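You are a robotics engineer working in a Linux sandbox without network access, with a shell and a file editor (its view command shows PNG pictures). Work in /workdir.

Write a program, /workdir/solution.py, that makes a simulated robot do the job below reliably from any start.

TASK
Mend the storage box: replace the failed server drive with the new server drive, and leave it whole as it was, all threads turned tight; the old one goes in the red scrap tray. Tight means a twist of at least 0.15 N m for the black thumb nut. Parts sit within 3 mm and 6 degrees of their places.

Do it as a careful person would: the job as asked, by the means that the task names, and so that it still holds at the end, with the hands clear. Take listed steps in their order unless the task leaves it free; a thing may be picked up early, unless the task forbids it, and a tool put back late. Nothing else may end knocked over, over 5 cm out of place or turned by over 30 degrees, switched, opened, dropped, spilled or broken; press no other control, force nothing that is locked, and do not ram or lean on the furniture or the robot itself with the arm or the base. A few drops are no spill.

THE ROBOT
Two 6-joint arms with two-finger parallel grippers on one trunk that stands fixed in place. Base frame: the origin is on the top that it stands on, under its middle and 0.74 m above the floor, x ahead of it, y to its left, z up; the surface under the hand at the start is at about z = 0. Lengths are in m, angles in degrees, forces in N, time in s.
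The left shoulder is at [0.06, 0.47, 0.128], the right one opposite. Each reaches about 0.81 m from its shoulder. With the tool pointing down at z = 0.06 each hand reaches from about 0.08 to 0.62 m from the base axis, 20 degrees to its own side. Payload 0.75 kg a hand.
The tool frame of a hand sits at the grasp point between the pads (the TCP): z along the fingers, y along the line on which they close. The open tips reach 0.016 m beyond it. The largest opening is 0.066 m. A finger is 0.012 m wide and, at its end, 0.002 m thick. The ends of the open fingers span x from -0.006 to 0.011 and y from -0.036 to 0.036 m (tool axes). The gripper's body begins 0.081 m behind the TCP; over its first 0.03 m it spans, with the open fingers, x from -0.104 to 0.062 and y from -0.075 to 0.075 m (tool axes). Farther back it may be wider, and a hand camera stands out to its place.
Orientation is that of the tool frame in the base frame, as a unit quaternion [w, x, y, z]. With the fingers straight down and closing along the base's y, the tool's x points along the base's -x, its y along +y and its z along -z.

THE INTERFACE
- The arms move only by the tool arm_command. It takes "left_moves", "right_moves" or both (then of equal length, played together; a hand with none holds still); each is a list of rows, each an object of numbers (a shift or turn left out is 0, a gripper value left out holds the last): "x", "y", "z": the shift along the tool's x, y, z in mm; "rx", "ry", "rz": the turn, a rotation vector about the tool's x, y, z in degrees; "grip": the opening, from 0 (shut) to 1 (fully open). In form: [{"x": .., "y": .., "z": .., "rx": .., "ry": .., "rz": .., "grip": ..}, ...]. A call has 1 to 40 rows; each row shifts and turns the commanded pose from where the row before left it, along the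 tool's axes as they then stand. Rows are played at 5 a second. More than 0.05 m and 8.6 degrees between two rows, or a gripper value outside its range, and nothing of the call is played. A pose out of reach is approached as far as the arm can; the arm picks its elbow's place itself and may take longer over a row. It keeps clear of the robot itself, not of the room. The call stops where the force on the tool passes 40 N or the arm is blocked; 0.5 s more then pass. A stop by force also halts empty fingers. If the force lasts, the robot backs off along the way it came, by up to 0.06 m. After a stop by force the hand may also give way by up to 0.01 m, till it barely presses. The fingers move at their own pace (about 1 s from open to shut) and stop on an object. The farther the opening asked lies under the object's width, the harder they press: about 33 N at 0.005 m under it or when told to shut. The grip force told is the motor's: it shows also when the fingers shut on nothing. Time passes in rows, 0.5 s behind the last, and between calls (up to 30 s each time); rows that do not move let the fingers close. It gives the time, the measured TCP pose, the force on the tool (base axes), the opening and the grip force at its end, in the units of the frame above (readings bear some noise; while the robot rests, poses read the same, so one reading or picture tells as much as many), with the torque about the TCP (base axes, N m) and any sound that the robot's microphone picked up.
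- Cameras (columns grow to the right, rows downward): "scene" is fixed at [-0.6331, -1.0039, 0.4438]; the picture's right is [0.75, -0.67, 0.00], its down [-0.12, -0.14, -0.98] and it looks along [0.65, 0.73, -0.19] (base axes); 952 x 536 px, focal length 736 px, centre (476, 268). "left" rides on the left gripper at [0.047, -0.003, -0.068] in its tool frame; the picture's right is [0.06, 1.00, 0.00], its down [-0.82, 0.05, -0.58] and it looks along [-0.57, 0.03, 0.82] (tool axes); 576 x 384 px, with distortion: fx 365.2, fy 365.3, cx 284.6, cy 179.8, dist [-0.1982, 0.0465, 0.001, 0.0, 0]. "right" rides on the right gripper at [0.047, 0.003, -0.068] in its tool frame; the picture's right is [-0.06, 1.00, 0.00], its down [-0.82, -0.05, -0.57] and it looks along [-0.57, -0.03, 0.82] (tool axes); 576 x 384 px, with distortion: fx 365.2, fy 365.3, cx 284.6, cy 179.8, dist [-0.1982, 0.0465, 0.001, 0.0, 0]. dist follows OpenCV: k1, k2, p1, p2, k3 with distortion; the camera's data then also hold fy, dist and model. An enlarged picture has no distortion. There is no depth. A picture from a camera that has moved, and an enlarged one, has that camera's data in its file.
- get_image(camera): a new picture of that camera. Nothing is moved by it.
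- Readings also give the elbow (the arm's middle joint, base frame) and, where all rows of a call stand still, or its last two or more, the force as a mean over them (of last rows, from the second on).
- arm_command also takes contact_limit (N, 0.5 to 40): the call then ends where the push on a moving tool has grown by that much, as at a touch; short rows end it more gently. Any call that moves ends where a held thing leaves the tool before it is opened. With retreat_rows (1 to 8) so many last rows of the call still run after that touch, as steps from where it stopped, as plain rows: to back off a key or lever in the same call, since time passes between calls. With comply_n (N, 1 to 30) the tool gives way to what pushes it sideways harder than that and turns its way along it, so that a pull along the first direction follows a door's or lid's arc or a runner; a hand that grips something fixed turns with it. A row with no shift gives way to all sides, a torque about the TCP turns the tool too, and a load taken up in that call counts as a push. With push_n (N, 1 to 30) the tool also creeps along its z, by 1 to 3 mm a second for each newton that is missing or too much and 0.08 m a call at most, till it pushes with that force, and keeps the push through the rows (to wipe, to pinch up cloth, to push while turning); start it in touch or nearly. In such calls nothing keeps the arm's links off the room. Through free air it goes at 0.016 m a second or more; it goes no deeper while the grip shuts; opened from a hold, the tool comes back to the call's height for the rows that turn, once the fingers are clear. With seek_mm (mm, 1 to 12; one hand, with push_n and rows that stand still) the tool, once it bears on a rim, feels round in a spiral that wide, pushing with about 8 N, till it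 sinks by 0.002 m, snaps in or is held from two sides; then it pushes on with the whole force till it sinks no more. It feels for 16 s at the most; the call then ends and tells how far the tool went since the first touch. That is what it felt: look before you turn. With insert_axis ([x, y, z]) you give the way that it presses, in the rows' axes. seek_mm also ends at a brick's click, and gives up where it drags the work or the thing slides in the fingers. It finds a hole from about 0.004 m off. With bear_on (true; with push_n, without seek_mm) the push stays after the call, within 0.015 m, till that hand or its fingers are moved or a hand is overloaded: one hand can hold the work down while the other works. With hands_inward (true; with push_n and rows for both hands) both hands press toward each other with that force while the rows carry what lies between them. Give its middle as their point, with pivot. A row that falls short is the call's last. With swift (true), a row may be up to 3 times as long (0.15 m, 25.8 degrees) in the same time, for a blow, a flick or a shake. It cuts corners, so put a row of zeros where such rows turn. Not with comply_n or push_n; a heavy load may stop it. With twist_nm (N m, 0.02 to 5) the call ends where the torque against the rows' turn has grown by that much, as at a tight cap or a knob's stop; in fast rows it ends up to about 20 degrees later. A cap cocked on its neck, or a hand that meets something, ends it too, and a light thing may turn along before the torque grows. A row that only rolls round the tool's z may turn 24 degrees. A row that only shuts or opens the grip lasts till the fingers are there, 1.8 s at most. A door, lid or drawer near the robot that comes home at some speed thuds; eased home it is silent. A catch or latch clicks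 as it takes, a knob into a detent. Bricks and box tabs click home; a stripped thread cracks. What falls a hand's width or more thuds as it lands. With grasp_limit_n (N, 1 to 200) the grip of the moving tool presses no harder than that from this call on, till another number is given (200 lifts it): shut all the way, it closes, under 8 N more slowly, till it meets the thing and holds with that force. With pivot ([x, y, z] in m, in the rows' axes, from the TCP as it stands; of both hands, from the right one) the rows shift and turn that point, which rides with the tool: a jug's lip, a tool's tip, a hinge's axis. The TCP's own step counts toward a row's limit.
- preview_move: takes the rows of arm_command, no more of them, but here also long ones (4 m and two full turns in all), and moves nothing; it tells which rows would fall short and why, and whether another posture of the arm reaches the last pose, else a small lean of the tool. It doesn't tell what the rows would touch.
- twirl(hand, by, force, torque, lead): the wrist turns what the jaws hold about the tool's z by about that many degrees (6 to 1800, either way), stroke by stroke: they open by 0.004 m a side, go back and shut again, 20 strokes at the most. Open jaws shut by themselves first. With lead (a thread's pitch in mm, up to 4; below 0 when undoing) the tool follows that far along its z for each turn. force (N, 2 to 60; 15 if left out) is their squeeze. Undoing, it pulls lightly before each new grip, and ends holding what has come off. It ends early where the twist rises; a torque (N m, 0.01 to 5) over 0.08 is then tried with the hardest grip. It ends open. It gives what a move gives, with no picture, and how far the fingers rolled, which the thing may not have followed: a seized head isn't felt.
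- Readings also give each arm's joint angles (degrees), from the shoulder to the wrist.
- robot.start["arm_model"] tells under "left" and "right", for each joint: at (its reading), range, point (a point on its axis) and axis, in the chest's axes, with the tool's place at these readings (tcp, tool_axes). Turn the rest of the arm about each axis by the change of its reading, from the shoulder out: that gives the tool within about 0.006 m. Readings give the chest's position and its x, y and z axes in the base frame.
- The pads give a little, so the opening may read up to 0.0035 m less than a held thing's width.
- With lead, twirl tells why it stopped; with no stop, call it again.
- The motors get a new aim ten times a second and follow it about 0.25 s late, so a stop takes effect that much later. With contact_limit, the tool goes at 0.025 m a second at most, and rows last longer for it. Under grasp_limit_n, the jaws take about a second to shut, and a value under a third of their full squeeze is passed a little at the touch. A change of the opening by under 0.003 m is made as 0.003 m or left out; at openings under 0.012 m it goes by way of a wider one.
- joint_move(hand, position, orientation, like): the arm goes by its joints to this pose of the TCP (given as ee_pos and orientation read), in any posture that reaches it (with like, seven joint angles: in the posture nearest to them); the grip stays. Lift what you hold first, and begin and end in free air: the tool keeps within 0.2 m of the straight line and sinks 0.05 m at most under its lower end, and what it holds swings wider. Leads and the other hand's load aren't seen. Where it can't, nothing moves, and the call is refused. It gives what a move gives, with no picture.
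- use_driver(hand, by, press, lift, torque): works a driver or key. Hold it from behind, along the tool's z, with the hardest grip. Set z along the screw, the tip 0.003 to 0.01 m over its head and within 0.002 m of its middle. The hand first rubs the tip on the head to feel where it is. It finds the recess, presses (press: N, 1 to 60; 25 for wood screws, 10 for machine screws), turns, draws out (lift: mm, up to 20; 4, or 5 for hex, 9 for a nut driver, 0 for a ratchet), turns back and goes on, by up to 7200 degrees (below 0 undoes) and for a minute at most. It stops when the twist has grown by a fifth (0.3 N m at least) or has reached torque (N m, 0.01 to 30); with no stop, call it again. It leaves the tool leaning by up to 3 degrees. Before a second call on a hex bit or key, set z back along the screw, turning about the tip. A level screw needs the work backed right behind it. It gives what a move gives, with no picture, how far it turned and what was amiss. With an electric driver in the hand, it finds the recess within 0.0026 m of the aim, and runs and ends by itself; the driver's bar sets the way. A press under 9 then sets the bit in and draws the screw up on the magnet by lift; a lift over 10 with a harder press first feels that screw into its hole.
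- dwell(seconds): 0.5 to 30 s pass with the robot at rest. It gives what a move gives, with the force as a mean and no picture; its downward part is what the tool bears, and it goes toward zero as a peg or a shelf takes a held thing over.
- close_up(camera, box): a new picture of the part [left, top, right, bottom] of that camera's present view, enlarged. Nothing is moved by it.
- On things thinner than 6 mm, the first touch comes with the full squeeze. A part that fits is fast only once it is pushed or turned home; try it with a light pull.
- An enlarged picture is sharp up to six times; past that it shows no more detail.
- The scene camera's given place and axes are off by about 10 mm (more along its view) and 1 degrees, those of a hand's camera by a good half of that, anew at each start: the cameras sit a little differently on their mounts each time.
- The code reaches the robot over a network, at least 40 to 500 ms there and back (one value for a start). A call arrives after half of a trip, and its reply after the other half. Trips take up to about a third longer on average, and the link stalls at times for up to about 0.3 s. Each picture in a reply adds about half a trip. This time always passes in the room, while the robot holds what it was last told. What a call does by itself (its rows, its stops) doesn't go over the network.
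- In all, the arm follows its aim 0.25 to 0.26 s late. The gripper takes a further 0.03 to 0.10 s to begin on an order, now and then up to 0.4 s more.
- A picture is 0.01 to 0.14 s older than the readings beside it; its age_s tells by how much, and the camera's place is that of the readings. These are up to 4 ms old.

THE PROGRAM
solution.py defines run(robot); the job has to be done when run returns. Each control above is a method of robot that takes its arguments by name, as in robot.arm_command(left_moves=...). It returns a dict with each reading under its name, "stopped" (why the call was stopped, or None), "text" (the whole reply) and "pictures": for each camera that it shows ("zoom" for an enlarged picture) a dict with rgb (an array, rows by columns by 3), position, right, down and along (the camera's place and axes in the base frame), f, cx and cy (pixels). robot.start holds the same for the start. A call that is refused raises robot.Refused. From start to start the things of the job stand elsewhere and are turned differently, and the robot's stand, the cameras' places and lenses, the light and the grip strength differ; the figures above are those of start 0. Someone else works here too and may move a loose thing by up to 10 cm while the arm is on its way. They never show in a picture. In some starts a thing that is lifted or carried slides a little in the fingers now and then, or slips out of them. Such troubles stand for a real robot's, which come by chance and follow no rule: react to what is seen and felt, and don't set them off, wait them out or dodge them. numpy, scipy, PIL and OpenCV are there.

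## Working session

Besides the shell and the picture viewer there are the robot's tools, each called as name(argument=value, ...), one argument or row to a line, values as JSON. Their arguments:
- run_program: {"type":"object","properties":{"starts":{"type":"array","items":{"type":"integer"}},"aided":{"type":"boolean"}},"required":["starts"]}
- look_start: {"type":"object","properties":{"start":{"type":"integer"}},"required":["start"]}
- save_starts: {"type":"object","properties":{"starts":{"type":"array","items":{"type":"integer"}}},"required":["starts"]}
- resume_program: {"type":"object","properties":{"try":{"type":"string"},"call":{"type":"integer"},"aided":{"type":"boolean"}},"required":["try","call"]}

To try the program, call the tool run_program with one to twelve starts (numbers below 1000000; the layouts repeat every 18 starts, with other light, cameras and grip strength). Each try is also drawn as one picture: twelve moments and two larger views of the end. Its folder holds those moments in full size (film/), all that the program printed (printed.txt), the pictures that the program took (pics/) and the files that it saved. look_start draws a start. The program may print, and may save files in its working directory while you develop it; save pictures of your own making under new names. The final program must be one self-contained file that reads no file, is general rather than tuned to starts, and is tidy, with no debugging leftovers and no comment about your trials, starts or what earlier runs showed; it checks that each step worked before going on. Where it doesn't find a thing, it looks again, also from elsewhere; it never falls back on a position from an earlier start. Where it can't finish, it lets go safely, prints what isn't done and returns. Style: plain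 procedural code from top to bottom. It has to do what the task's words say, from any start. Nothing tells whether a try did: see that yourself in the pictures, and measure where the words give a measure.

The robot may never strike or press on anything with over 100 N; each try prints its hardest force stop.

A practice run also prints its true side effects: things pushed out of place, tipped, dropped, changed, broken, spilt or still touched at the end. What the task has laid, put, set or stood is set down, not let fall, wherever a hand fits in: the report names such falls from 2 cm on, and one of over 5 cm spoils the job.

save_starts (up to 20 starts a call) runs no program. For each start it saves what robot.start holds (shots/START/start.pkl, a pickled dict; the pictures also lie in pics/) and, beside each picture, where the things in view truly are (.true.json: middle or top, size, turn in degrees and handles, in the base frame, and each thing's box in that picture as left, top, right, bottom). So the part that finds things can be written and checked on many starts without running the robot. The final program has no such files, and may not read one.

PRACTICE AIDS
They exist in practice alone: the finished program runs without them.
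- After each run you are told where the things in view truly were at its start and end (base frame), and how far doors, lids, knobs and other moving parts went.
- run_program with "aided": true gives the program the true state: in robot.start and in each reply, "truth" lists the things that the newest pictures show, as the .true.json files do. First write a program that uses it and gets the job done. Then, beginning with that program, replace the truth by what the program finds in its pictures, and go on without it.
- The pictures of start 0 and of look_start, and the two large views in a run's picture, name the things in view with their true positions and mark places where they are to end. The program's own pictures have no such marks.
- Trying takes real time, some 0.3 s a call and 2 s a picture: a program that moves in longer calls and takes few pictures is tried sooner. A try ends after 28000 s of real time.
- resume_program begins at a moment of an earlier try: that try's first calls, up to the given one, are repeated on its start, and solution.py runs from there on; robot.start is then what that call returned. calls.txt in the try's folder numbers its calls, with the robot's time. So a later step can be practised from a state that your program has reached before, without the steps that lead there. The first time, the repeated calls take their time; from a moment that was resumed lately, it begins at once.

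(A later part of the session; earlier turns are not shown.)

View /workdir/pics/a.png

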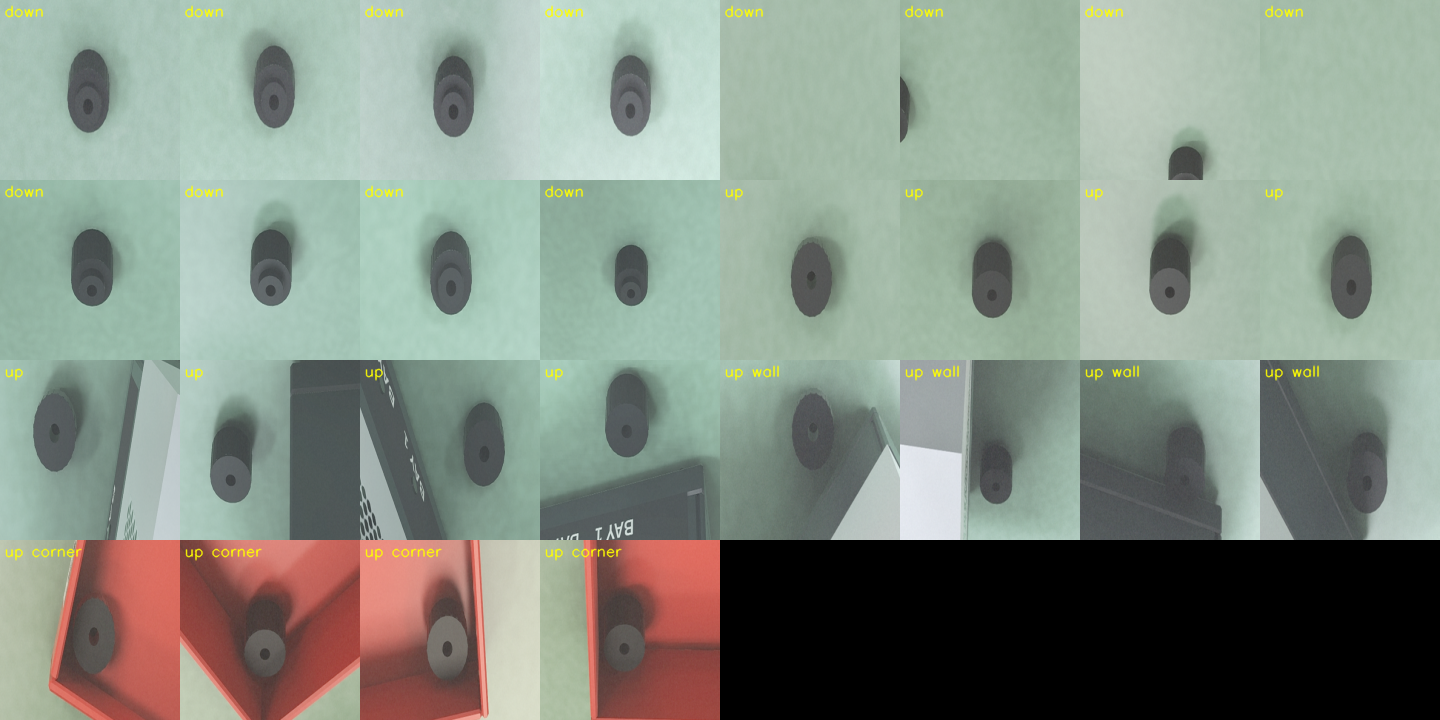

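```bash
cd /workdir/dev; cat p1_geom.py p2_model.py
```

```text
"""Replace the failed drive of the storage box and put the box together again.

The hand cameras do all the finding. Every picture is matched against edge models of the parts, and a
Kalman filter keeps both the places of the parts and the errors of the arms' readings up to date.
Lengths are in metres and angles in degrees; small offsets are six numbers in millimetres and degrees.
"""
import itertools

import cv2
import numpy as np
from scipy.spatial.transform import Rotation

SIDE = {"left": 1, "right": -1}
OTHER = {"left": "right", "right": "left"}
UPPER_ARM, FOREARM, HAND, ELBOW_BEND = 0.30594, 0.3, 0.1998, 11.31
JOINT_LOW = np.array([-100, -95, 27, -150, 12, -171])
JOINT_HIGH = np.array([100, 66, 165, 150, 122, 171])
ORIGIN = np.zeros(3)

S = {}  # all that the program knows during a run


class Trouble(Exception):
    """A step could not be done."""


# ---------------------------------------------------------------- geometry

def rot(vector):
    return cv2.Rodrigues(np.radians(np.asarray(vector, float)))[0]


def rotvec(R):
    return Rotation.from_matrix(R).as_rotvec(degrees=True)


def frame(place=ORIGIN, R=None):
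    T = np.eye(4)
    T[:3, 3] = place
    if R is not None:
        T[:3, :3] = R
    return T


def flat(x, y, yaw, z=0.0):
    return frame([x, y, z], rot([0, 0, yaw]))


def inv(T):
    return frame(-T[:3, :3].T @ T[:3, 3], T[:3, :3].T)


def apply(T, points):
    return np.asarray(points, float) @ T[:3, :3].T + T[:3, 3]


def unit(v):
    return v / (np.linalg.norm(v, axis=-1, keepdims=True) + 1e-12)


def heading(T):
    return np.degrees(np.arctan2(T[1, 0], T[0, 0]))


def tipping(v):
    """The shortest turn that makes the direction v point up."""
    return np.degrees(np.arccos(np.clip(v[2], -1, 1))) * unit(np.array([v[1] + 1e-9, -v[0], 0]))


def raised(T, height):
    return frame([0, 0, height]) @ T


def gap(A, B):
    """How far A lies from B, in base axes."""
    return np.r_[(A[:3, 3] - B[:3, 3]) * 1000, rotvec(A[:3, :3] @ B[:3, :3].T)]


def nudge(x, centre=ORIGIN):
    """The small motion x, turning about centre."""
    R = rot(x[3:])
    return frame(centre - R @ centre + np.asarray(x[:3]) / 1000, R)


def offset(A, B, centre=ORIGIN):
    """The nudge that takes A to B, in A's axes."""
    M = inv(A) @ B
    return np.r_[(apply(M, centre) - centre) * 1000, rotvec(M[:3, :3])]


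def between(A, B, share):
    turn = rotvec(A[:3, :3].T @ B[:3, :3])
    return frame(A[:3, 3] + share * (B[:3, 3] - A[:3, 3]), A[:3, :3] @ rot(share * turn))


def downward(place, yaw, lean=0.0):
    """A tool pose with the camera looking toward yaw; lean swings the wrist back to the camera's side."""
    return frame(place, rot([0, 0, yaw]) @ rot([0, -lean, 0]) @ np.diag([-1, 1, -1]))


def shoulder(hand):
    return np.array([0.06, 0.47 * SIDE[hand], 0.128])


def forward(hand, q):
    s = SIDE[hand]
    R = rot([0, 0, -s * q[0]])
    p = shoulder(hand) + R @ rot([0, q[1] + ELBOW_BEND, 0]) @ [0, 0, UPPER_ARM]
    R = R @ rot([0, q[1] + q[2], 0])
    p = p + R @ [0, 0, FOREARM]
    R = R @ rot([0, 0, -s * q[3]]) @ rot([0, q[4], 0]) @ rot([0, 0, -s * q[5]])
    return frame(p + R @ [0, 0, HAND], R)


def inverse(hand, T):
    """Joint angles, elbow up, for a tool pose; the arm is stretched toward a pose that is too far."""
    s = SIDE[hand]
    w = T[:3, 3] - HAND * T[:3, 2] - shoulder(hand)
    d = np.clip(np.linalg.norm(w), 0.05, UPPER_ARM + FOREARM - 1e-5)
    base = -s * np.degrees(np.arctan2(w[1], w[0]))
    slope = np.degrees(np.arctan2(np.hypot(w[0], w[1]), w[2]))
    upper = slope - np.degrees(np.arccos((UPPER_ARM**2 + d * d - FOREARM**2) / (2 * UPPER_ARM * d)))
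    fore = slope + np.degrees(np.arccos((FOREARM**2 + d * d - UPPER_ARM**2) / (2 * FOREARM * d)))
    M = (rot([0, 0, -s * base]) @ rot([0, fore, 0])).T @ T[:3, :3]
    wrist = np.degrees([-s * np.arctan2(M[1, 2], M[0, 2]), np.arccos(np.clip(M[2, 2], -1, 1)),
                        -s * np.arctan2(M[2, 1], -M[2, 0])])
    return np.r_[base, upper - ELBOW_BEND, fore - upper + ELBOW_BEND, wrist]


def joint_jacobian(hand, q):
    T = forward(hand, q)
    return np.array([gap(forward(hand, q + e), T) * 100 for e in np.eye(6) * 0.01]).T


# ---------------------------------------------------------------- models of the parts, in millimetres
# The box's frame: x along it, to the right for one who faces its front; y to its back; z up from the table.

TONE = {"dark": 0.1, "blue": 0.4, "red": 0.4, "orange": 0.45, "grey": 0.5, "table": 0.6, "light": 0.9}
FINGER = np.array([[15.1, 26.3, -28], [8.6, -0.23, 15], [-2.7, 0.33, 16.4], [-16.7, 3.43, -33]]) / 1000
KNUCKLE = np.array([[-24, 5, -58], [-10, 60, -60], [22, 60, -50], [22, 45, -28]]) / 1000
FIT_FLOOR = np.array([0.15, 0.15, 0.15, 0.08, 0.08, 0.08])  # no match is trusted further than this
DEPTH_FLOOR = 0.005  # nor, along the line of sight, further than this share of the distance
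ROD = 0.09


def box(x0, x1, y0, y1, z0, z1, colour):
    return "box", np.array([min(x0, x1), min(y0, y1), z0, max(x0, x1), max(y0, y1), z1]) / 1000, colour


def lump(*sizes):
    """A box with rounded edges: it hides things, but its outline is too vague to measure by."""
    return ("lump",) + box(*sizes)[1:]


def cylinder(x, y, radius, z0, z1, colour):
    return "cylinder", np.array([x, y, radius, z0, z1]) / 1000, colour


def disc(x, y, radius, z, colour):
    return "disc", np.array([x, y, radius, z - 0.02, z + 0.02]) / 1000, colour


def shell(x, y, wall, height, floor, colour):
    return ([box(-x, x, (y - wall) * s, y * s, 0, height, colour) for s in BOTH]
            + [box((x - wall) * s, x * s, -y, y, 0, height, colour) for s in BOTH]
            + [box(1 - x, x - 1, 1 - y, y - 1, *floor, colour)])


def drive(stripe):
    return [box(-7.5, 7.5, -35, 35, 0, 100, "dark"), box(7.4, 7.55, -35, 35, 0, 99.9, "grey"),
            box(-6.1, 6.1, -31, 31, 99.9, 100.05, stripe)]


def gripper(opening):
    y, pieces = 500 * opening, ((-24, 24, 33, -81, -20), (-14, 14, 21, -20, 0), (-7, 11, 9, 0, 10), (-4, 9, 4, 10, 16))
    fingers = [box(x0, x1, s * y, s * (y + thick), z0, z1, "dark") for x0, x1, thick, z0, z1 in pieces for s in BOTH]
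    rail, wrist = box(-42, 42, -75, 75, -115, -78, "dark"), box(-45, 45, -45, 45, -230, -115, "dark")
    return fingers + [rail, wrist, box(-108, -30, -30, 30, -165, -90, "dark"), box(25, 66, -22, 22, -100, -60, "dark")]


def shifted(solids, T):
    """The solids of a part that sits squarely at T."""
    moved = []
    for kind, g, colour in solids:
        if len(g) == 6:
            corners = apply(frame(T[:3, 3], np.round(T[:3, :3])), g.reshape(2, 3))
            moved.append((kind, np.r_[corners.min(0), corners.max(0)], colour))
        else:
            moved.append((kind, np.r_[apply(T, [g[0], g[1], 0])[:2], g[2], g[3:] + T[2, 3]], colour))
    return moved


def bounds(solid):
    g = solid[1]
    return g.reshape(2, 3) if len(g) == 6 else np.array([np.r_[g[:2] - g[2], g[3]], np.r_[g[:2] + g[2], g[4]]])


def lattice(solids, step):
    """Points that fill the solids, about a step apart."""
    return np.vstack([list(itertools.product(*[np.linspace(a, b, int((b - a) / step) + 2) for a, b in bounds(solid).T]))
                      for solid in solids])


def corners_of(name):
    """The corners of a part's boxes, and points round the rims of its cylinders."""
    ring = np.array([rot([0, 0, turn])[:2, 0] for turn in range(0, 360, 15)])
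    return np.vstack([lattice([(kind, g)], 1) if len(g) == 6 else [np.r_[p, z] for p in g[:2] + g[2] * ring for z in g[3:]]
                      for kind, g, _ in MODEL[name]])


def centre_of(name):
    return (corners_of(name).min(0) + corners_of(name).max(0)) / 2


def resting(name, R):
    """The pose in which a part, turned by R, touches the table with its centre over the origin."""
    return frame(-np.r_[(R @ centre_of(name))[:2], (corners_of(name) @ R[2]).min()], R)


BOTH = (1, -1)
NUTS, BAYS = ("left nut", "right nut"), ("drive 1", "drive 2", "drive 3", "drive 4")
MODEL = {
    "chassis": [box(-109.8, 109.8, -51.7, 51.7, 0, 67.5, "dark")] + [cylinder(90 * s, 0, 2.5, 67.5, 156.5, "grey") for s in BOTH],
    "hood": shell(110, 52, 3, 83, (80, 83), "light") + [lump(-36, 36, -8, 8, 101, 112, "dark")]
            + [lump(24 * s, 36 * s, -7.5, 7.5, 83, 101, "dark") for s in BOTH],
    "bridge": [box(-100, 100, -26, 26, 0, 3, "light")]
              + [box(1.2 * s, 50.6 * s, -24.8, 24.8, 3, 17.5, "dark") for s in BOTH]
              + [disc(26 * s, 0, 5.3, 17.6, "light") for s in BOTH] + [cylinder(90 * s, 0, 7.9, 3, 18, "light") for s in BOTH],
    "bar": [box(-100, 100, -12, 12, 2, 14, "orange"), lump(-78, 78, -12, 12, 0, 2, "dark")],
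    "tray": shell(70, 85, 5, 35, (0, 4), "red"),
    "holder": [box(-22, 22, -50, 50, 0, 4, "dark"), box(-12, 12, -40, 40, 4, 30, "dark")],
    "old drive": drive("red"),
    **{name: drive("blue") for name in BAYS + ("new drive",)},
    **{name: [cylinder(0, 0, 11.9, 3, 15, "dark"), cylinder(0, 0, 7.5, 0, 3, "dark")] for name in NUTS},
}
SEAT = {"hood": frame([0, 0, 0.068]), "bridge": frame([0, 0, 0.130]), "bar": frame([0, 0, 0.116]),
        "left nut": frame([-ROD, 0, 0.151]), "right nut": frame([ROD, 0, 0.151]),
        **{name: frame([0.036 * k - 0.054, 0, 0.016]) for k, name in enumerate(BAYS)}}

FULL_OPENING = 0.066
GRIPPER, FOREARM_SHAPE = gripper(FULL_OPENING), [box(-35, 35, -35, 35, -300, 30, "dark")]
GRIPPER_POINTS, FOREARM_POINTS = lattice(GRIPPER, 0.03), lattice(FOREARM_SHAPE, 0.04)

# How each part is taken: the grasp point's height over its foot, the tool's turns and leans, how far aside of the middle
# it may be held at need, the opening before the grip, the width in it, and the lift that frees the part from the box.
GRIP = {
    "hood": dict(height=0.103, turns=(0, 180), leans=(0, 10, 20, 30, -10), aside=0, opening=0.045, width=0.0147, lift=0.10),
    "bridge": dict(height=0.0195, turns=(0, 180), leans=(0, 10, -10), aside=0.026, opening=0.066, width=0.05, lift=0.04),
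    "bar": dict(height=0.0185, turns=(0, 180), leans=(0, 10, -10), aside=0.06, opening=0.04, width=0.023, lift=0.055),
    **{name: dict(height=0.096, turns=(90, -90), leans=(0, 10, 20, 30, -10), aside=0, opening=0.024, width=0.0145, lift=0.11)
       for name in ("old drive", "new drive")},
    **{name: dict(height=0.0195, turns=range(0, 360, 30), leans=(0,), aside=0, opening=0.04, width=0.022, lift=0.02)
       for name in NUTS},
}
# For a fallen part: where it may be pinched (a point, the turn from its y to the line between the pads, the width there),
# the sides that it can stand on (as turns about its z), and how far it may lean when it is set on its foot.
ACROSS, THROUGH = ORIGIN, np.array([90, 0, 0])
PINCHES = {
    "hood": [([0, 0, 106.5], [turn, 0, 0], 14) for turn in (0, 25, -25, 60, -60)] + [([0, 50.5 * s, 14], ACROSS, 2) for s in BOTH],
    "bridge": [([x, 0, 9.5], ACROSS, 50) for x in (0, 35, -35)] + [([26 * s, 16 * t, 9], THROUGH, 17) for s in BOTH for t in BOTH],
    "bar": [([x, 0, z], turn, width) for x in (0, 45, -45) for z, turn, width in ((8.5, ACROSS, 23), (6, ACROSS, 23), (7, THROUGH, 13))],
    **{name: [([0, y, z], [0, 0, 90], 14.5) for y in (0, 21, -21) for z in (14, 50, 86)] for name in ("old drive", "new drive")},
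    **{name: [([0, 0, z], [0, 0, turn], 22) for z in (6.5, 9) for turn in range(0, 180, 30)] + [([0, 0, 7.5], THROUGH, 14)]
       for name in NUTS},
}
SIDES = {"hood": (0, 90, 180, 270), "bridge": (), **{name: (90, 270) for name in ("bar", "old drive", "new drive")},
         **{name: range(0, 360, 30) for name in NUTS}}
TOPPLE = {"hood": 10, "bridge": 60, "bar": 60, "old drive": 0, "new drive": 0, **{name: 35 for name in NUTS}}
MARGINS = ((0.05, 10), (0.035, 6), (0.02, 2))  # the bare rim and the ease asked of a spot on the table, from ample to scant
PAD = 0.01  # how far beyond the TCP the pads bear on a part
FULL_TRAY = [box(-45, 45, -70, 70, 0, 105, "red")]  # the room that the old drive may take up in the tray
OPEN_POINTS = {name: lattice(gripper(grip["opening"]), 0.025) for name, grip in GRIP.items()}
ON_RODS = {"bar": 0.039, "bridge": 0.027, "hood": 0.008}  # how far over its seat each would lie on the rods' tips
STROKE, PITCH, TIGHT = 300, 0.0008, 0.235  # the twist aimed at has a margin over the 0.15 N m asked for

SLACK = np.array([0.04, 0.03, 0.04, 0.1, 0.07, 0.1])
STIFFNESS = np.array([0.75, 4.4, 3.6, 0.9, 1.9, 0.31])
FIXED, SEATED = np.zeros(6), np.array([0.4, 0.4, 0.2, 0.1, 0.1, 0.2])
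AREA, CELL, HIGHEST = np.array([[-0.15, -1.0], [0.75, 1.0]]), 0.005, 0.28
```

```bash
cd /workdir/dev; cat p3_see.py p6_lost.py
```

```text
# ---------------------------------------------------------------- matching models to pictures

def project(pic, points):
    x, y = points[..., 0] / points[..., 2], points[..., 1] / points[..., 2]
    if pic.get("dist") is not None:
        k1, k2, p1, p2 = pic["dist"][:4]
        r2 = x * x + y * y
        g = 1 + k1 * r2 + k2 * r2 * r2
        x, y = x * g + 2 * p1 * x * y + p2 * (r2 + 2 * x * x), y * g + p1 * (r2 + 2 * y * y) + 2 * p2 * x * y
    return np.stack([pic["f"] * x + pic["cx"], pic.get("fy", pic["f"]) * y + pic["cy"]], -1)


def in_view(pic, points, border=3):
    """The pixels of points given in camera axes, and which of them the picture shows."""
    ahead = (points[..., 2] > 0.02) & (np.hypot(points[..., 0], points[..., 1]) < 1.3 * points[..., 2])
    u = project(pic, np.where(ahead[..., None], points, [0, 0, 1.0]))
    size = np.array(pic["rgb"].shape[1::-1])
    seen = ahead & (u > border).all(-1) & (u < size - 1 - border).all(-1)
    u = np.clip(u, 0, size - 1)
    if "hidden" in pic:
        seen &= pic["hidden"][u[..., 1].astype(int), u[..., 0].astype(int)] == 0
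    return u, seen


def cast(solids, eye, rays):
    """Where rays from eye first meet the solids, with the number of the solid and the face that they meet."""
    reach, which, face = np.full(len(rays), np.inf), np.full(len(rays), -1), np.full(len(rays), -1)
    rays = np.where(np.abs(rays) < 1e-9, 1e-9, rays)
    for k, (_, g, _) in enumerate(solids):
        if len(g) == 6:
            a, b = (g[:3] - eye) / rays, (g[3:] - eye) / rays
            near = np.minimum(a, b)
            enter, leave, side = near.max(1), np.maximum(a, b).min(1), near.argmax(1)
        else:
            e = eye[:2] - g[:2]
            square, along = rays[:, 0]**2 + rays[:, 1]**2, rays[:, :2] @ e
            root = along * along - square * (e @ e - g[2]**2)
            half = np.sqrt(np.maximum(root, 0))
            a, b = (g[3] - eye[2]) / rays[:, 2], (g[4] - eye[2]) / rays[:, 2]
            cap, wall = np.minimum(a, b), (-along - half) / square
            enter, side = np.maximum(cap, wall), np.where(cap > wall, 2, 3)
            leave = np.where(root > 0, np.minimum(np.maximum(a, b), (half - along) / square), -np.inf)
        hit = (enter < leave) & (enter > 0) & (enter < reach)
        reach[hit], which[hit], face[hit] = enter[hit], k, side[hit]
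    return reach, which, face


def tones(solids):
    return np.array([TONE[colour] for _, _, colour in solids] + [TONE["table"]])


def outline(solids, eye, focal):
    """Points about five pixels apart along all edges of the solids, and their directions."""
    points, ways = [], []

    def count(middle, length, least):
        return int(np.clip(length * focal / max(np.linalg.norm(middle - eye), 0.04) / 5, least, 150))

    def add_line(p, q):
        n = count((p + q) / 2, np.linalg.norm(q - p), 1)
        points.append(p + np.outer((np.arange(n) + 0.5) / n, q - p))
        ways.append(np.tile(unit(q - p), (n, 1)))

    for kind, g, _ in solids:
        if kind == "box":
            for a, i, j in itertools.product(range(3), (0, 3), (0, 3)):
                p = g[:3].copy()
                p[a - 1], p[a - 2] = g[(a - 1) % 3 + i], g[(a - 2) % 3 + j]
                add_line(p, p + np.eye(3)[a] * (g[a + 3] - g[a]))
        for z in {"cylinder": g[3:], "disc": g[4:]}.get(kind, ()):
            t = np.linspace(0, 2 * np.pi, count(np.r_[g[:2], z], 8 * g[2], 10), endpoint=False)
            points.append(np.c_[g[0] + g[2] * np.cos(t), g[1] + g[2] * np.sin(t), 0 * t + z])
            ways.append(np.c_[-np.sin(t), np.cos(t), 0 * t])
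        if kind == "cylinder":
            e = eye[:2] - g[:2]
            for s in (1, -1):
                t = np.arctan2(e[1], e[0]) + s * np.arccos(min(1, g[2] / np.linalg.norm(e)))
                flank = g[:2] + g[2] * np.array([np.cos(t), np.sin(t)])
                add_line(np.r_[flank, g[3]], np.r_[flank, g[4]])
    return np.vstack(points), np.vstack(ways)


def pixels(pic, T, points, ways):
    """The pixels of edge points, and the directions across the edges."""
    u = project(pic, apply(T, points))
    t = unit(project(pic, apply(T, points + 1e-4 * ways)) - u)
    return u, np.c_[-t[:, 1], t[:, 0]]


def visible_edges(pic, solids, T, others):
    """The edge points that should show, with the sense of their contrast and their weight."""
    eye = inv(T)[:3, 3]
    points, ways = outline(solids, eye, pic["f"])
    seen = in_view(pic, apply(T, points))[1]
    points, ways = points[seen], ways[seen]
    Q = apply(T, points)
    across = np.c_[pixels(pic, T, points, ways)[1], 0 * Q[:, 0]] * Q[:, 2:] * 1.2 / pic["f"]
    rays = np.vstack([Q, Q - across, Q + across])
    reach, which, face = cast(solids, eye, rays @ T[:3, :3])
    tone = tones(solids)[which]
    for more, pose in others:
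        reach2, which, face2 = cast(more, inv(pose)[:3, 3], rays @ pose[:3, :3])
        hit = reach2 < reach
        reach[hit], tone[hit], face[hit] = reach2[hit], tones(more)[which[hit]], face2[hit] + 10
    depth = (np.minimum(reach, 99).reshape(3, -1) - 1) * np.linalg.norm(Q, axis=1)
    contrast, face = np.diff(tone.reshape(3, -1)[1:], axis=0)[0], face.reshape(3, -1)
    keep = (depth[0] > -0.0003) & ((contrast != 0) | (face[1] != face[2]) | (np.abs(depth[1] - depth[2]) > 0.004))
    weight = np.where(contrast != 0, 1, 0.3) * np.linalg.norm(np.cross(ways, unit(points - eye)), axis=1)
    return points[keep], ways[keep], (np.sign(contrast) * (np.abs(contrast) > 0.33))[keep], weight[keep]


def edge_strength(pic, u, normals, sense, reach):
    """The strength of an edge at each half pixel along the normals."""
    if "channels" not in pic:
        r, g, b = cv2.split(cv2.GaussianBlur(pic["rgb"].astype(np.float32), (0, 0), 0.7))
        pic["channels"] = np.dstack([0.299 * r + 0.587 * g + 0.114 * b, g - (r + b) / 2, 0.7 * (r - b)])
    steps = np.arange(-reach - 1, reach + 1.01, 0.5)
    profile = 0
    for along in (-1.5, 0, 1.5):
        start = u + along * np.c_[normals[:, 1], -normals[:, 0]]
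        xy = (start[:, None] + steps[None, :, None] * normals[:, None]).astype(np.float32)
        profile = profile + cv2.remap(pic["channels"], xy, None, cv2.INTER_CUBIC, borderMode=cv2.BORDER_REPLICATE) / 3
    slope = profile[:, 2:] - profile[:, :-2]
    return steps[1:-1], np.linalg.norm(slope, axis=2) * (slope[..., 0] * sense[:, None] >= 0)


def edge_candidates(pic, u, normals, sense, reach):
    """The places and the worth of the four strongest edges along each normal."""
    steps, strength = edge_strength(pic, u, normals, sense, reach)
    a, b, c = strength[:, :-2], strength[:, 1:-1], strength[:, 2:]
    peak = np.where((b > a) & (b >= c) & (b > 2.5), b, 0)
    place = steps[1:-1] + 0.25 * (a - c) / np.minimum(a - 2 * b + c, -1e-6)
    best = np.argsort(-peak, axis=1)[:, :4]
    peak, place = np.take_along_axis(peak, best, 1), np.take_along_axis(place, best, 1)
    return np.where(peak > 0, place, 0), peak**2 / (peak**2 + 64)


def edge_jacobian(pic, T, points, normals, centre):
    u = project(pic, apply(T, points))
    moved = [project(pic, apply(T @ nudge(e, centre), points)) for e in np.eye(6) * 1e-3]
    return u, ((np.array(moved) - u) * normals).sum(2).T * 1e3


def coarse_match(pic, edges, T, centre, doubt):
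    """Of many poses that the doubt allows, the one whose edges best meet those of the picture."""
    points, ways, sense, weight = edges
    u, normals = pixels(pic, T, points, ways)
    J = edge_jacobian(pic, T, points, normals, centre)[1] @ np.linalg.cholesky(doubt)
    _, spread, axes = np.linalg.svd(J / np.sqrt(len(J)), full_matrices=False)
    reach = int(min(4 * np.linalg.norm(spread) + 4, 90))
    steps, strength = edge_strength(pic, u, normals, sense, reach)
    strength = (strength**2 / (strength**2 + 150)).astype(np.float32)
    rng, rows = np.random.default_rng(0), np.arange(len(u))
    best, scatter = np.zeros((1, 6)), np.full(6, 1.3)
    for blur in np.geomspace(max(spread[0] / 4, 1.5), 1.2, 4):
        smooth = cv2.GaussianBlur(strength, (int(blur * 6) * 2 + 1, 1), blur * 2) * weight[:, None]
        tries = np.vstack([best, best[rng.integers(len(best), size=2500)] + rng.normal(size=(2500, 6)) * scatter @ axes])
        column = np.clip(np.round((tries @ J.T - steps[0]) * 2).astype(int), 0, len(steps) - 1)
        worth = smooth[rows, column].sum(1) * (1 - 0.004 * (tries**2).sum(1))
        best, scatter = tries[np.argsort(-worth)[:25]], np.minimum(0.8, 1.2 * blur / (spread + 1e-6))
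    return T @ nudge(np.linalg.cholesky(doubt) @ best[0], centre)


def match(pic, edges_at, expected, centre, doubt):
    """Fit a model's edges to a picture, starting from its expected pose in camera axes."""
    T, prior = expected, np.linalg.inv(doubt)
    edges = edges_at(T)
    if len(edges[0]) < 12:
        return None
    T = coarse_match(pic, edges, T, centre, doubt)
    for reach, width in ((8, 2.5), (4, 1.3), (3, 0.7)):
        points, ways, sense, weight = edges_at(T)
        if len(points) < 12:
            return None
        start, normals = pixels(pic, T, points, ways)
        places, worth = edge_candidates(pic, start, normals, sense, reach)
        for _ in range(5):
            u, J = edge_jacobian(pic, T, points, normals, centre)
            miss = places - ((u - start) * normals).sum(1)[:, None]
            chance = worth * np.exp(-0.5 * (miss / width)**2)
            share = chance / (chance.sum(1, keepdims=True) + 0.15) * weight[:, None] / (6 * width**2)
            info, pull = (J.T * share.sum(1)) @ J, J.T @ (share * miss).sum(1)
            step = np.linalg.solve(info + prior, pull - prior @ offset(expected, T, centre))
            last, T = T, T @ nudge(step, centre)
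    good = chance.max(1) > 0.15
    telling = weight[:, None] * J[:, :2]**2  # how much each point tells of the place along the model's x and y
    spare = 2 * telling.max(0) + 1e-9
    return {"pose": last, "info": info, "pull": pull, "score": good @ weight / weight.sum(), "count": good @ weight,
            "pixels": u, "good": good,
            "each way": ((good @ telling + spare) / (telling.sum(0) + spare)).min()}


def finger_edges(pic, T, width):
    points, ways, sense = [], [], []
    for s in (1, -1):
        corners = FINGER * [1, s, 1] + [0, s * width / 2, 0]
        for p, q, shares in zip(corners, corners[1:], ((0.3, 0.95, 30), (0.2, 0.8, 8), (0.05, 0.95, 40))):
            points.append(p + np.outer(np.linspace(*shares), q - p))
            ways.append(np.tile(unit(q - p), (shares[2], 1)))
            sense.append(np.full(shares[2], s))
    points, ways, sense = np.vstack(points), np.vstack(ways), np.concatenate(sense)
    seen = in_view({k: v for k, v in pic.items() if k != "hidden"}, apply(T, points))[1]
    return points[seen], ways[seen], sense[seen], np.ones(seen.sum())


def finger_mask(pic, T, width):
    mask = np.zeros(pic["rgb"].shape[:2], np.uint8)
    corners = np.vstack([FINGER, KNUCKLE, FINGER[:1]])
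    rim = np.vstack([np.linspace(p, q, 12) for p, q in zip(corners, corners[1:])])
    for s in (1, -1):
        Q = apply(T, rim * [1, s, 1] + [0, s * width / 2, 0])
        Q[:, 2] = np.maximum(Q[:, 2], np.hypot(Q[:, 0], Q[:, 1]) / 1.5)
        cv2.fillPoly(mask, [np.round(project(pic, Q)).astype(np.int32)], 1)
    grow = 2 * int(pic["f"] / 73) + 1
    return cv2.dilate(mask, np.ones((grow, grow), np.uint8))



# ---------------------------------------------------------------- finding a fallen part, in any pose

def skin(solids, count=200):
    """Points spread evenly over the outside of the solids, with their normals and colours."""
    corners = lattice(solids, 1)
    low, size = corners.min(0), np.ptp(corners, axis=0)
    step = np.sqrt(2 * size @ np.roll(size, 1) / count)
    points, normals, looks = [], [], []
    for normal in np.vstack([np.eye(3), -np.eye(3)]):
        cells = np.where(normal, 1, np.ceil(size / step)).astype(int)
        eye = low + 1000 * normal
        rays = low + size * (np.argwhere(np.ones(cells)) + 0.5) / cells - eye
        reach, which, _ = cast(solids, eye, rays)
        points += list(eye + rays[which >= 0] * reach[which >= 0, None])
        normals += [normal * np.prod(np.where(normal, 1, size / cells / step))] * (which >= 0).sum()
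        looks += [list(TONE).index(solids[k][2]) for k in which[which >= 0]]
    return np.array(points), np.array(normals), np.array(looks)


def evidence(pic, name, before=None):
    """For each line of sight: how far the known things are, and for each colour whether it speaks for a part (1) or against (-1).

    What else stands on the table is told by an earlier picture from the same place, else by the map.
    """
    eye, ways = inv(pic["eye"])[:3, 3], RAYS @ pic["eye"][:3, :3]
    depth, known = eye[2] / np.maximum(-ways[:, 2], 1e-3), np.full(len(RAYS), "table", object)

    def showing(pic, points):
        u, seen = in_view(pic, points)
        return {colour: mask[tuple(u[:, ::-1].round().astype(int).T)] & seen for colour, mask in colours(pic).items()}, seen

    def near(mask):
        return cv2.dilate(mask.astype(np.uint8).reshape(-1, len(SIGHTS)), np.ones((5, 5))).ravel()

    if before:
        known[~showing(before, apply(before["eye"], eye + ways * depth[:, None]))[0]["table"]] = "grey"
    for solids, T in surroundings(pic["hand"], pic["eye"], name)[:-1]:
        reach, which, face = cast(solids, inv(T)[:3, 3], RAYS @ T[:3, :3])
        hit = reach < depth
        depth[hit], known[hit] = reach[hit], np.where(face == 2, np.array([solid[2] for solid in solids])[which], "grey")[hit]
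    heights = widened(S["heights"], 0.015)
    for share in () if before else np.linspace(0.3, 1, 30):
        points = eye + ways * (depth * share)[:, None]
        known[under(heights, points) > np.maximum(points[:, 2], 0.002)] = "grey"
    shows, seen = showing(pic, RAYS)
    stands_out = np.where(shows["bare"], -1.0, seen * (1.0 - near(known != "table")))
    definite = np.any([shows[colour] for colour in ("bare", "dark", "light", "red", "orange", "blue")], 0)
    maps = []
    for colour in TONE:
        alike = ("dark", "grey", "light") if colour == "grey" else (colour, "grey")[:1 + (colour in ("dark", "light"))]
        shaded = shows["dark"] & (colour == "light")
        maps.append(stands_out + np.where(shows[colour], 1.0 - near(np.isin(known, alike)), -1.0 * (definite & ~shaded)))
    if name in NUTS:  # something large that is new doesn't speak for a nut
        maps = [m * np.where(m > 0, 1.3 - 1.5 * cv2.blur(np.maximum(m, 0).reshape(-1, len(SIGHTS)), (21, 21)).ravel(), 0.7) for m in maps]
    return pic["eye"], depth.astype(np.float32), np.array(maps, np.float32) / 2


def vote(view, points, looks):
    """What one view says of points (camera axes) having these colours; nothing if they are out of sight."""
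    _, depth, maps = view
    cells = ((points[..., :2] / np.maximum(points[..., 2:], 0.01) - SIGHTS[[0, 40]]) / (SIGHTS[1] - SIGHTS[0]) + 0.5).astype(int)
    k = np.clip(cells[..., 1], 0, len(SIGHTS) - 81) * len(SIGHTS) + np.clip(cells[..., 0], 0, len(SIGHTS) - 1)
    return maps[looks, k] * (points[..., 2] < depth[k] + 0.012)


def played_down(view, place, radius):
    """The view with less weight on what it shows round a place."""
    eye, depth, maps = view
    aside = np.linalg.norm(np.cross(unit(RAYS), apply(eye, place)), axis=1)
    return eye, depth, np.where((aside < radius) & (maps > 0), 0.2 * maps, maps)


def pose_judge(name, views):
    """A function that tells, for many centres and turns of a part, how well its colours explain what is new in the views."""
    points, normals, looks = skin(MODEL[name])
    points, ground = points - centre_of(name), terrain(0.01, [name])

    def worth(places, turns):
        R = turns.as_matrix()
        placed = places[:, None] + points @ R.transpose(0, 2, 1)
        afloat = (placed[..., 2] - under(ground, placed.reshape(-1, 3)).reshape(len(R), -1)).min(1)
        total = -3000 * (np.maximum(-0.002 - placed[..., 2].min(1), 0) + np.maximum(afloat - 0.005, 0))
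        for view in views:
            facing = np.einsum("nij,ni->nj", R, unit(inv(view[0])[:3, 3] - places)) @ normals.T
            Q = apply(view[0], places)[:, None] + points @ (view[0][:3, :3] @ R).transpose(0, 2, 1)
            total += (np.maximum(facing, 0) * vote(view, Q, looks)).sum(1)
        return total

    return worth


def likely_poses(name, views, spots):
    """The poses of a part near one of the spots that suit the views best: on each of its sides, and at any slant (last)."""
    if not views or not len(spots):
        return []
    rng, (points, _, looks) = np.random.default_rng(len(views)), skin(MODEL[name])
    gain = sum(vote(view, apply(view[0], spots)[:, None], np.unique(looks)).max(1) for view in views)
    spots = spots[np.argsort(-gain)[:400]]
    worth = pose_judge(name, [view for view in views if np.abs(vote(view, apply(view[0], spots), looks[0])).sum() > 3])
    points, found = points - centre_of(name), []
    for up in UPS + [None]:
        slant = Rotation.random(1500, rng) if up is None else Rotation.from_rotvec(np.radians(tipping(up)))
        turns = Rotation.from_euler("z", rng.uniform(0, 7, (1500, 1))) * slant
        places = spots[(len(spots) * rng.random(1500)**2).astype(int)] - turns.apply(rng.choice(points, 1500) * rng.random((1500, 1)))
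        for spread in np.geomspace(1.2, 0.1, 18 if up is None else 9):
            parents = rng.choice(np.argsort(-worth(places, turns))[:int(3 + 25 * spread)], 300)
            step = rng.normal(size=(300, 6)) * spread * rng.random((300, 1))**1.5
            places = places[parents] + step[:, :3] * (0.003 + 0.25 * points.max())
            turns = Rotation.from_rotvec(step[:, 3:] * [0.4 * (up is None), 0.4 * (up is None), 0.4]) * turns[parents]
        worths = worth(places, turns)
        k = worths.argmax()
        found.append((worths[k], frame(places[k], turns[k].as_matrix()) @ frame(-centre_of(name)), up is None))
    found.sort(key=lambda entry: -entry[0])
    trace('likely', [(round(w), round(T[2, 2], 1), free) for w, T, free in found])
    return [(T, free) for value, T, free in found if value > max(0.75 * found[0][0], 2)]


def alike(name, A, B):
    """Whether two poses of a part look much the same; a nut is round, and all parts look the same from the back."""
    same = np.abs(A[:3, 0] @ B[:3, 0]) > 0.98 or name in NUTS
    return same and A[:3, 2] @ B[:3, 2] > 0.98 and np.linalg.norm(apply(A, centre_of(name)) - apply(B, centre_of(name))) < 0.008


def in_tray(name, pose):
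    return (np.abs(apply(inv(where("tray")) @ pose, centre_of(name))) < [0.062, 0.077, 0.06]).all()


def choose_pose(name, pics, poses):
    """Enter a fallen part at that of the poses, or of their reverses, at which its edges match best; tells whether they match well."""
    guesses = []
    for T, free in poses:
        height, centre = apply(T, corners_of(name))[:, 2].min() - 0.004 * in_tray(name, T), apply(T, centre_of(name))
        grounded = height < 0.008 and not free
        spread = [4, 4, 0.5 if grounded else 4] + [6 if free else 0.7] * 2 + [6]
        for turn, trust in ((ORIGIN, 1), (180 * T[:3, 0] if free else [0, 0, 180], 0.97)):
            pose = raised(nudge(np.r_[ORIGIN, turn], centre) @ T, -height * grounded)
            if not any(alike(name, pose, other) and weight > 0.95 for other, _, weight in guesses):
                guesses.append((pose, spread, trust * (1 if grounded else 0.9)))
    if np.linalg.norm(gap(poses[0][0], seat_of(name))[:2]) < 100:
        guesses.append((seat_of(name), [2, 2, 1, 0.5, 0.5, 1], 1))
    start, best = (S["x"], S["P"]), (-np.inf,)
    for T, spread, trust in guesses:
        S["x"], S["P"] = start[0].copy(), start[1].copy()
        put(name, T, FIXED)
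        give(name, spread, apply(T, centre_of(name)))
        review(pics * 2, name, 0.55)
        worth = trust * np.mean([agreement(pic, name) for pic in pics])
        trace('guess', brief(T), '%.2f' % T[2, 2], '->', brief(where(name)), '%.2f' % where(name)[2, 2], 'worth %.3f' % worth)
        if worth > best[0]:
            best = (worth, S["x"], S["P"], S["parts"][name])
    S["x"], S["P"], S["parts"][name] = best[1:]
    review(pics)
    return best[0] > 0.62


def agreement(pic, name):
    """The share of a part's edges that a picture shows where they should be."""
    solids, others = MODEL[name], surroundings(pic["hand"], pic["eye"], name)
    found = match(pic, lambda T: visible_edges(pic, solids, T, others), pic["eye"] @ where(name), centre_of(name), np.eye(6) / 2)
    return found["score"] if found else 0.3


SIGHTS = np.linspace(-1.05, 1.05, 271)
RAYS = np.dstack(np.meshgrid(SIGHTS, SIGHTS[40:-40], 1.0)).reshape(-1, 3)
UPS = [rot([turn, 0, 0])[2] for turn in (0, 90, 146, 180)] + [np.array([1.0, 0, 0])]  # at 146 degrees the hood lies on its handle
```

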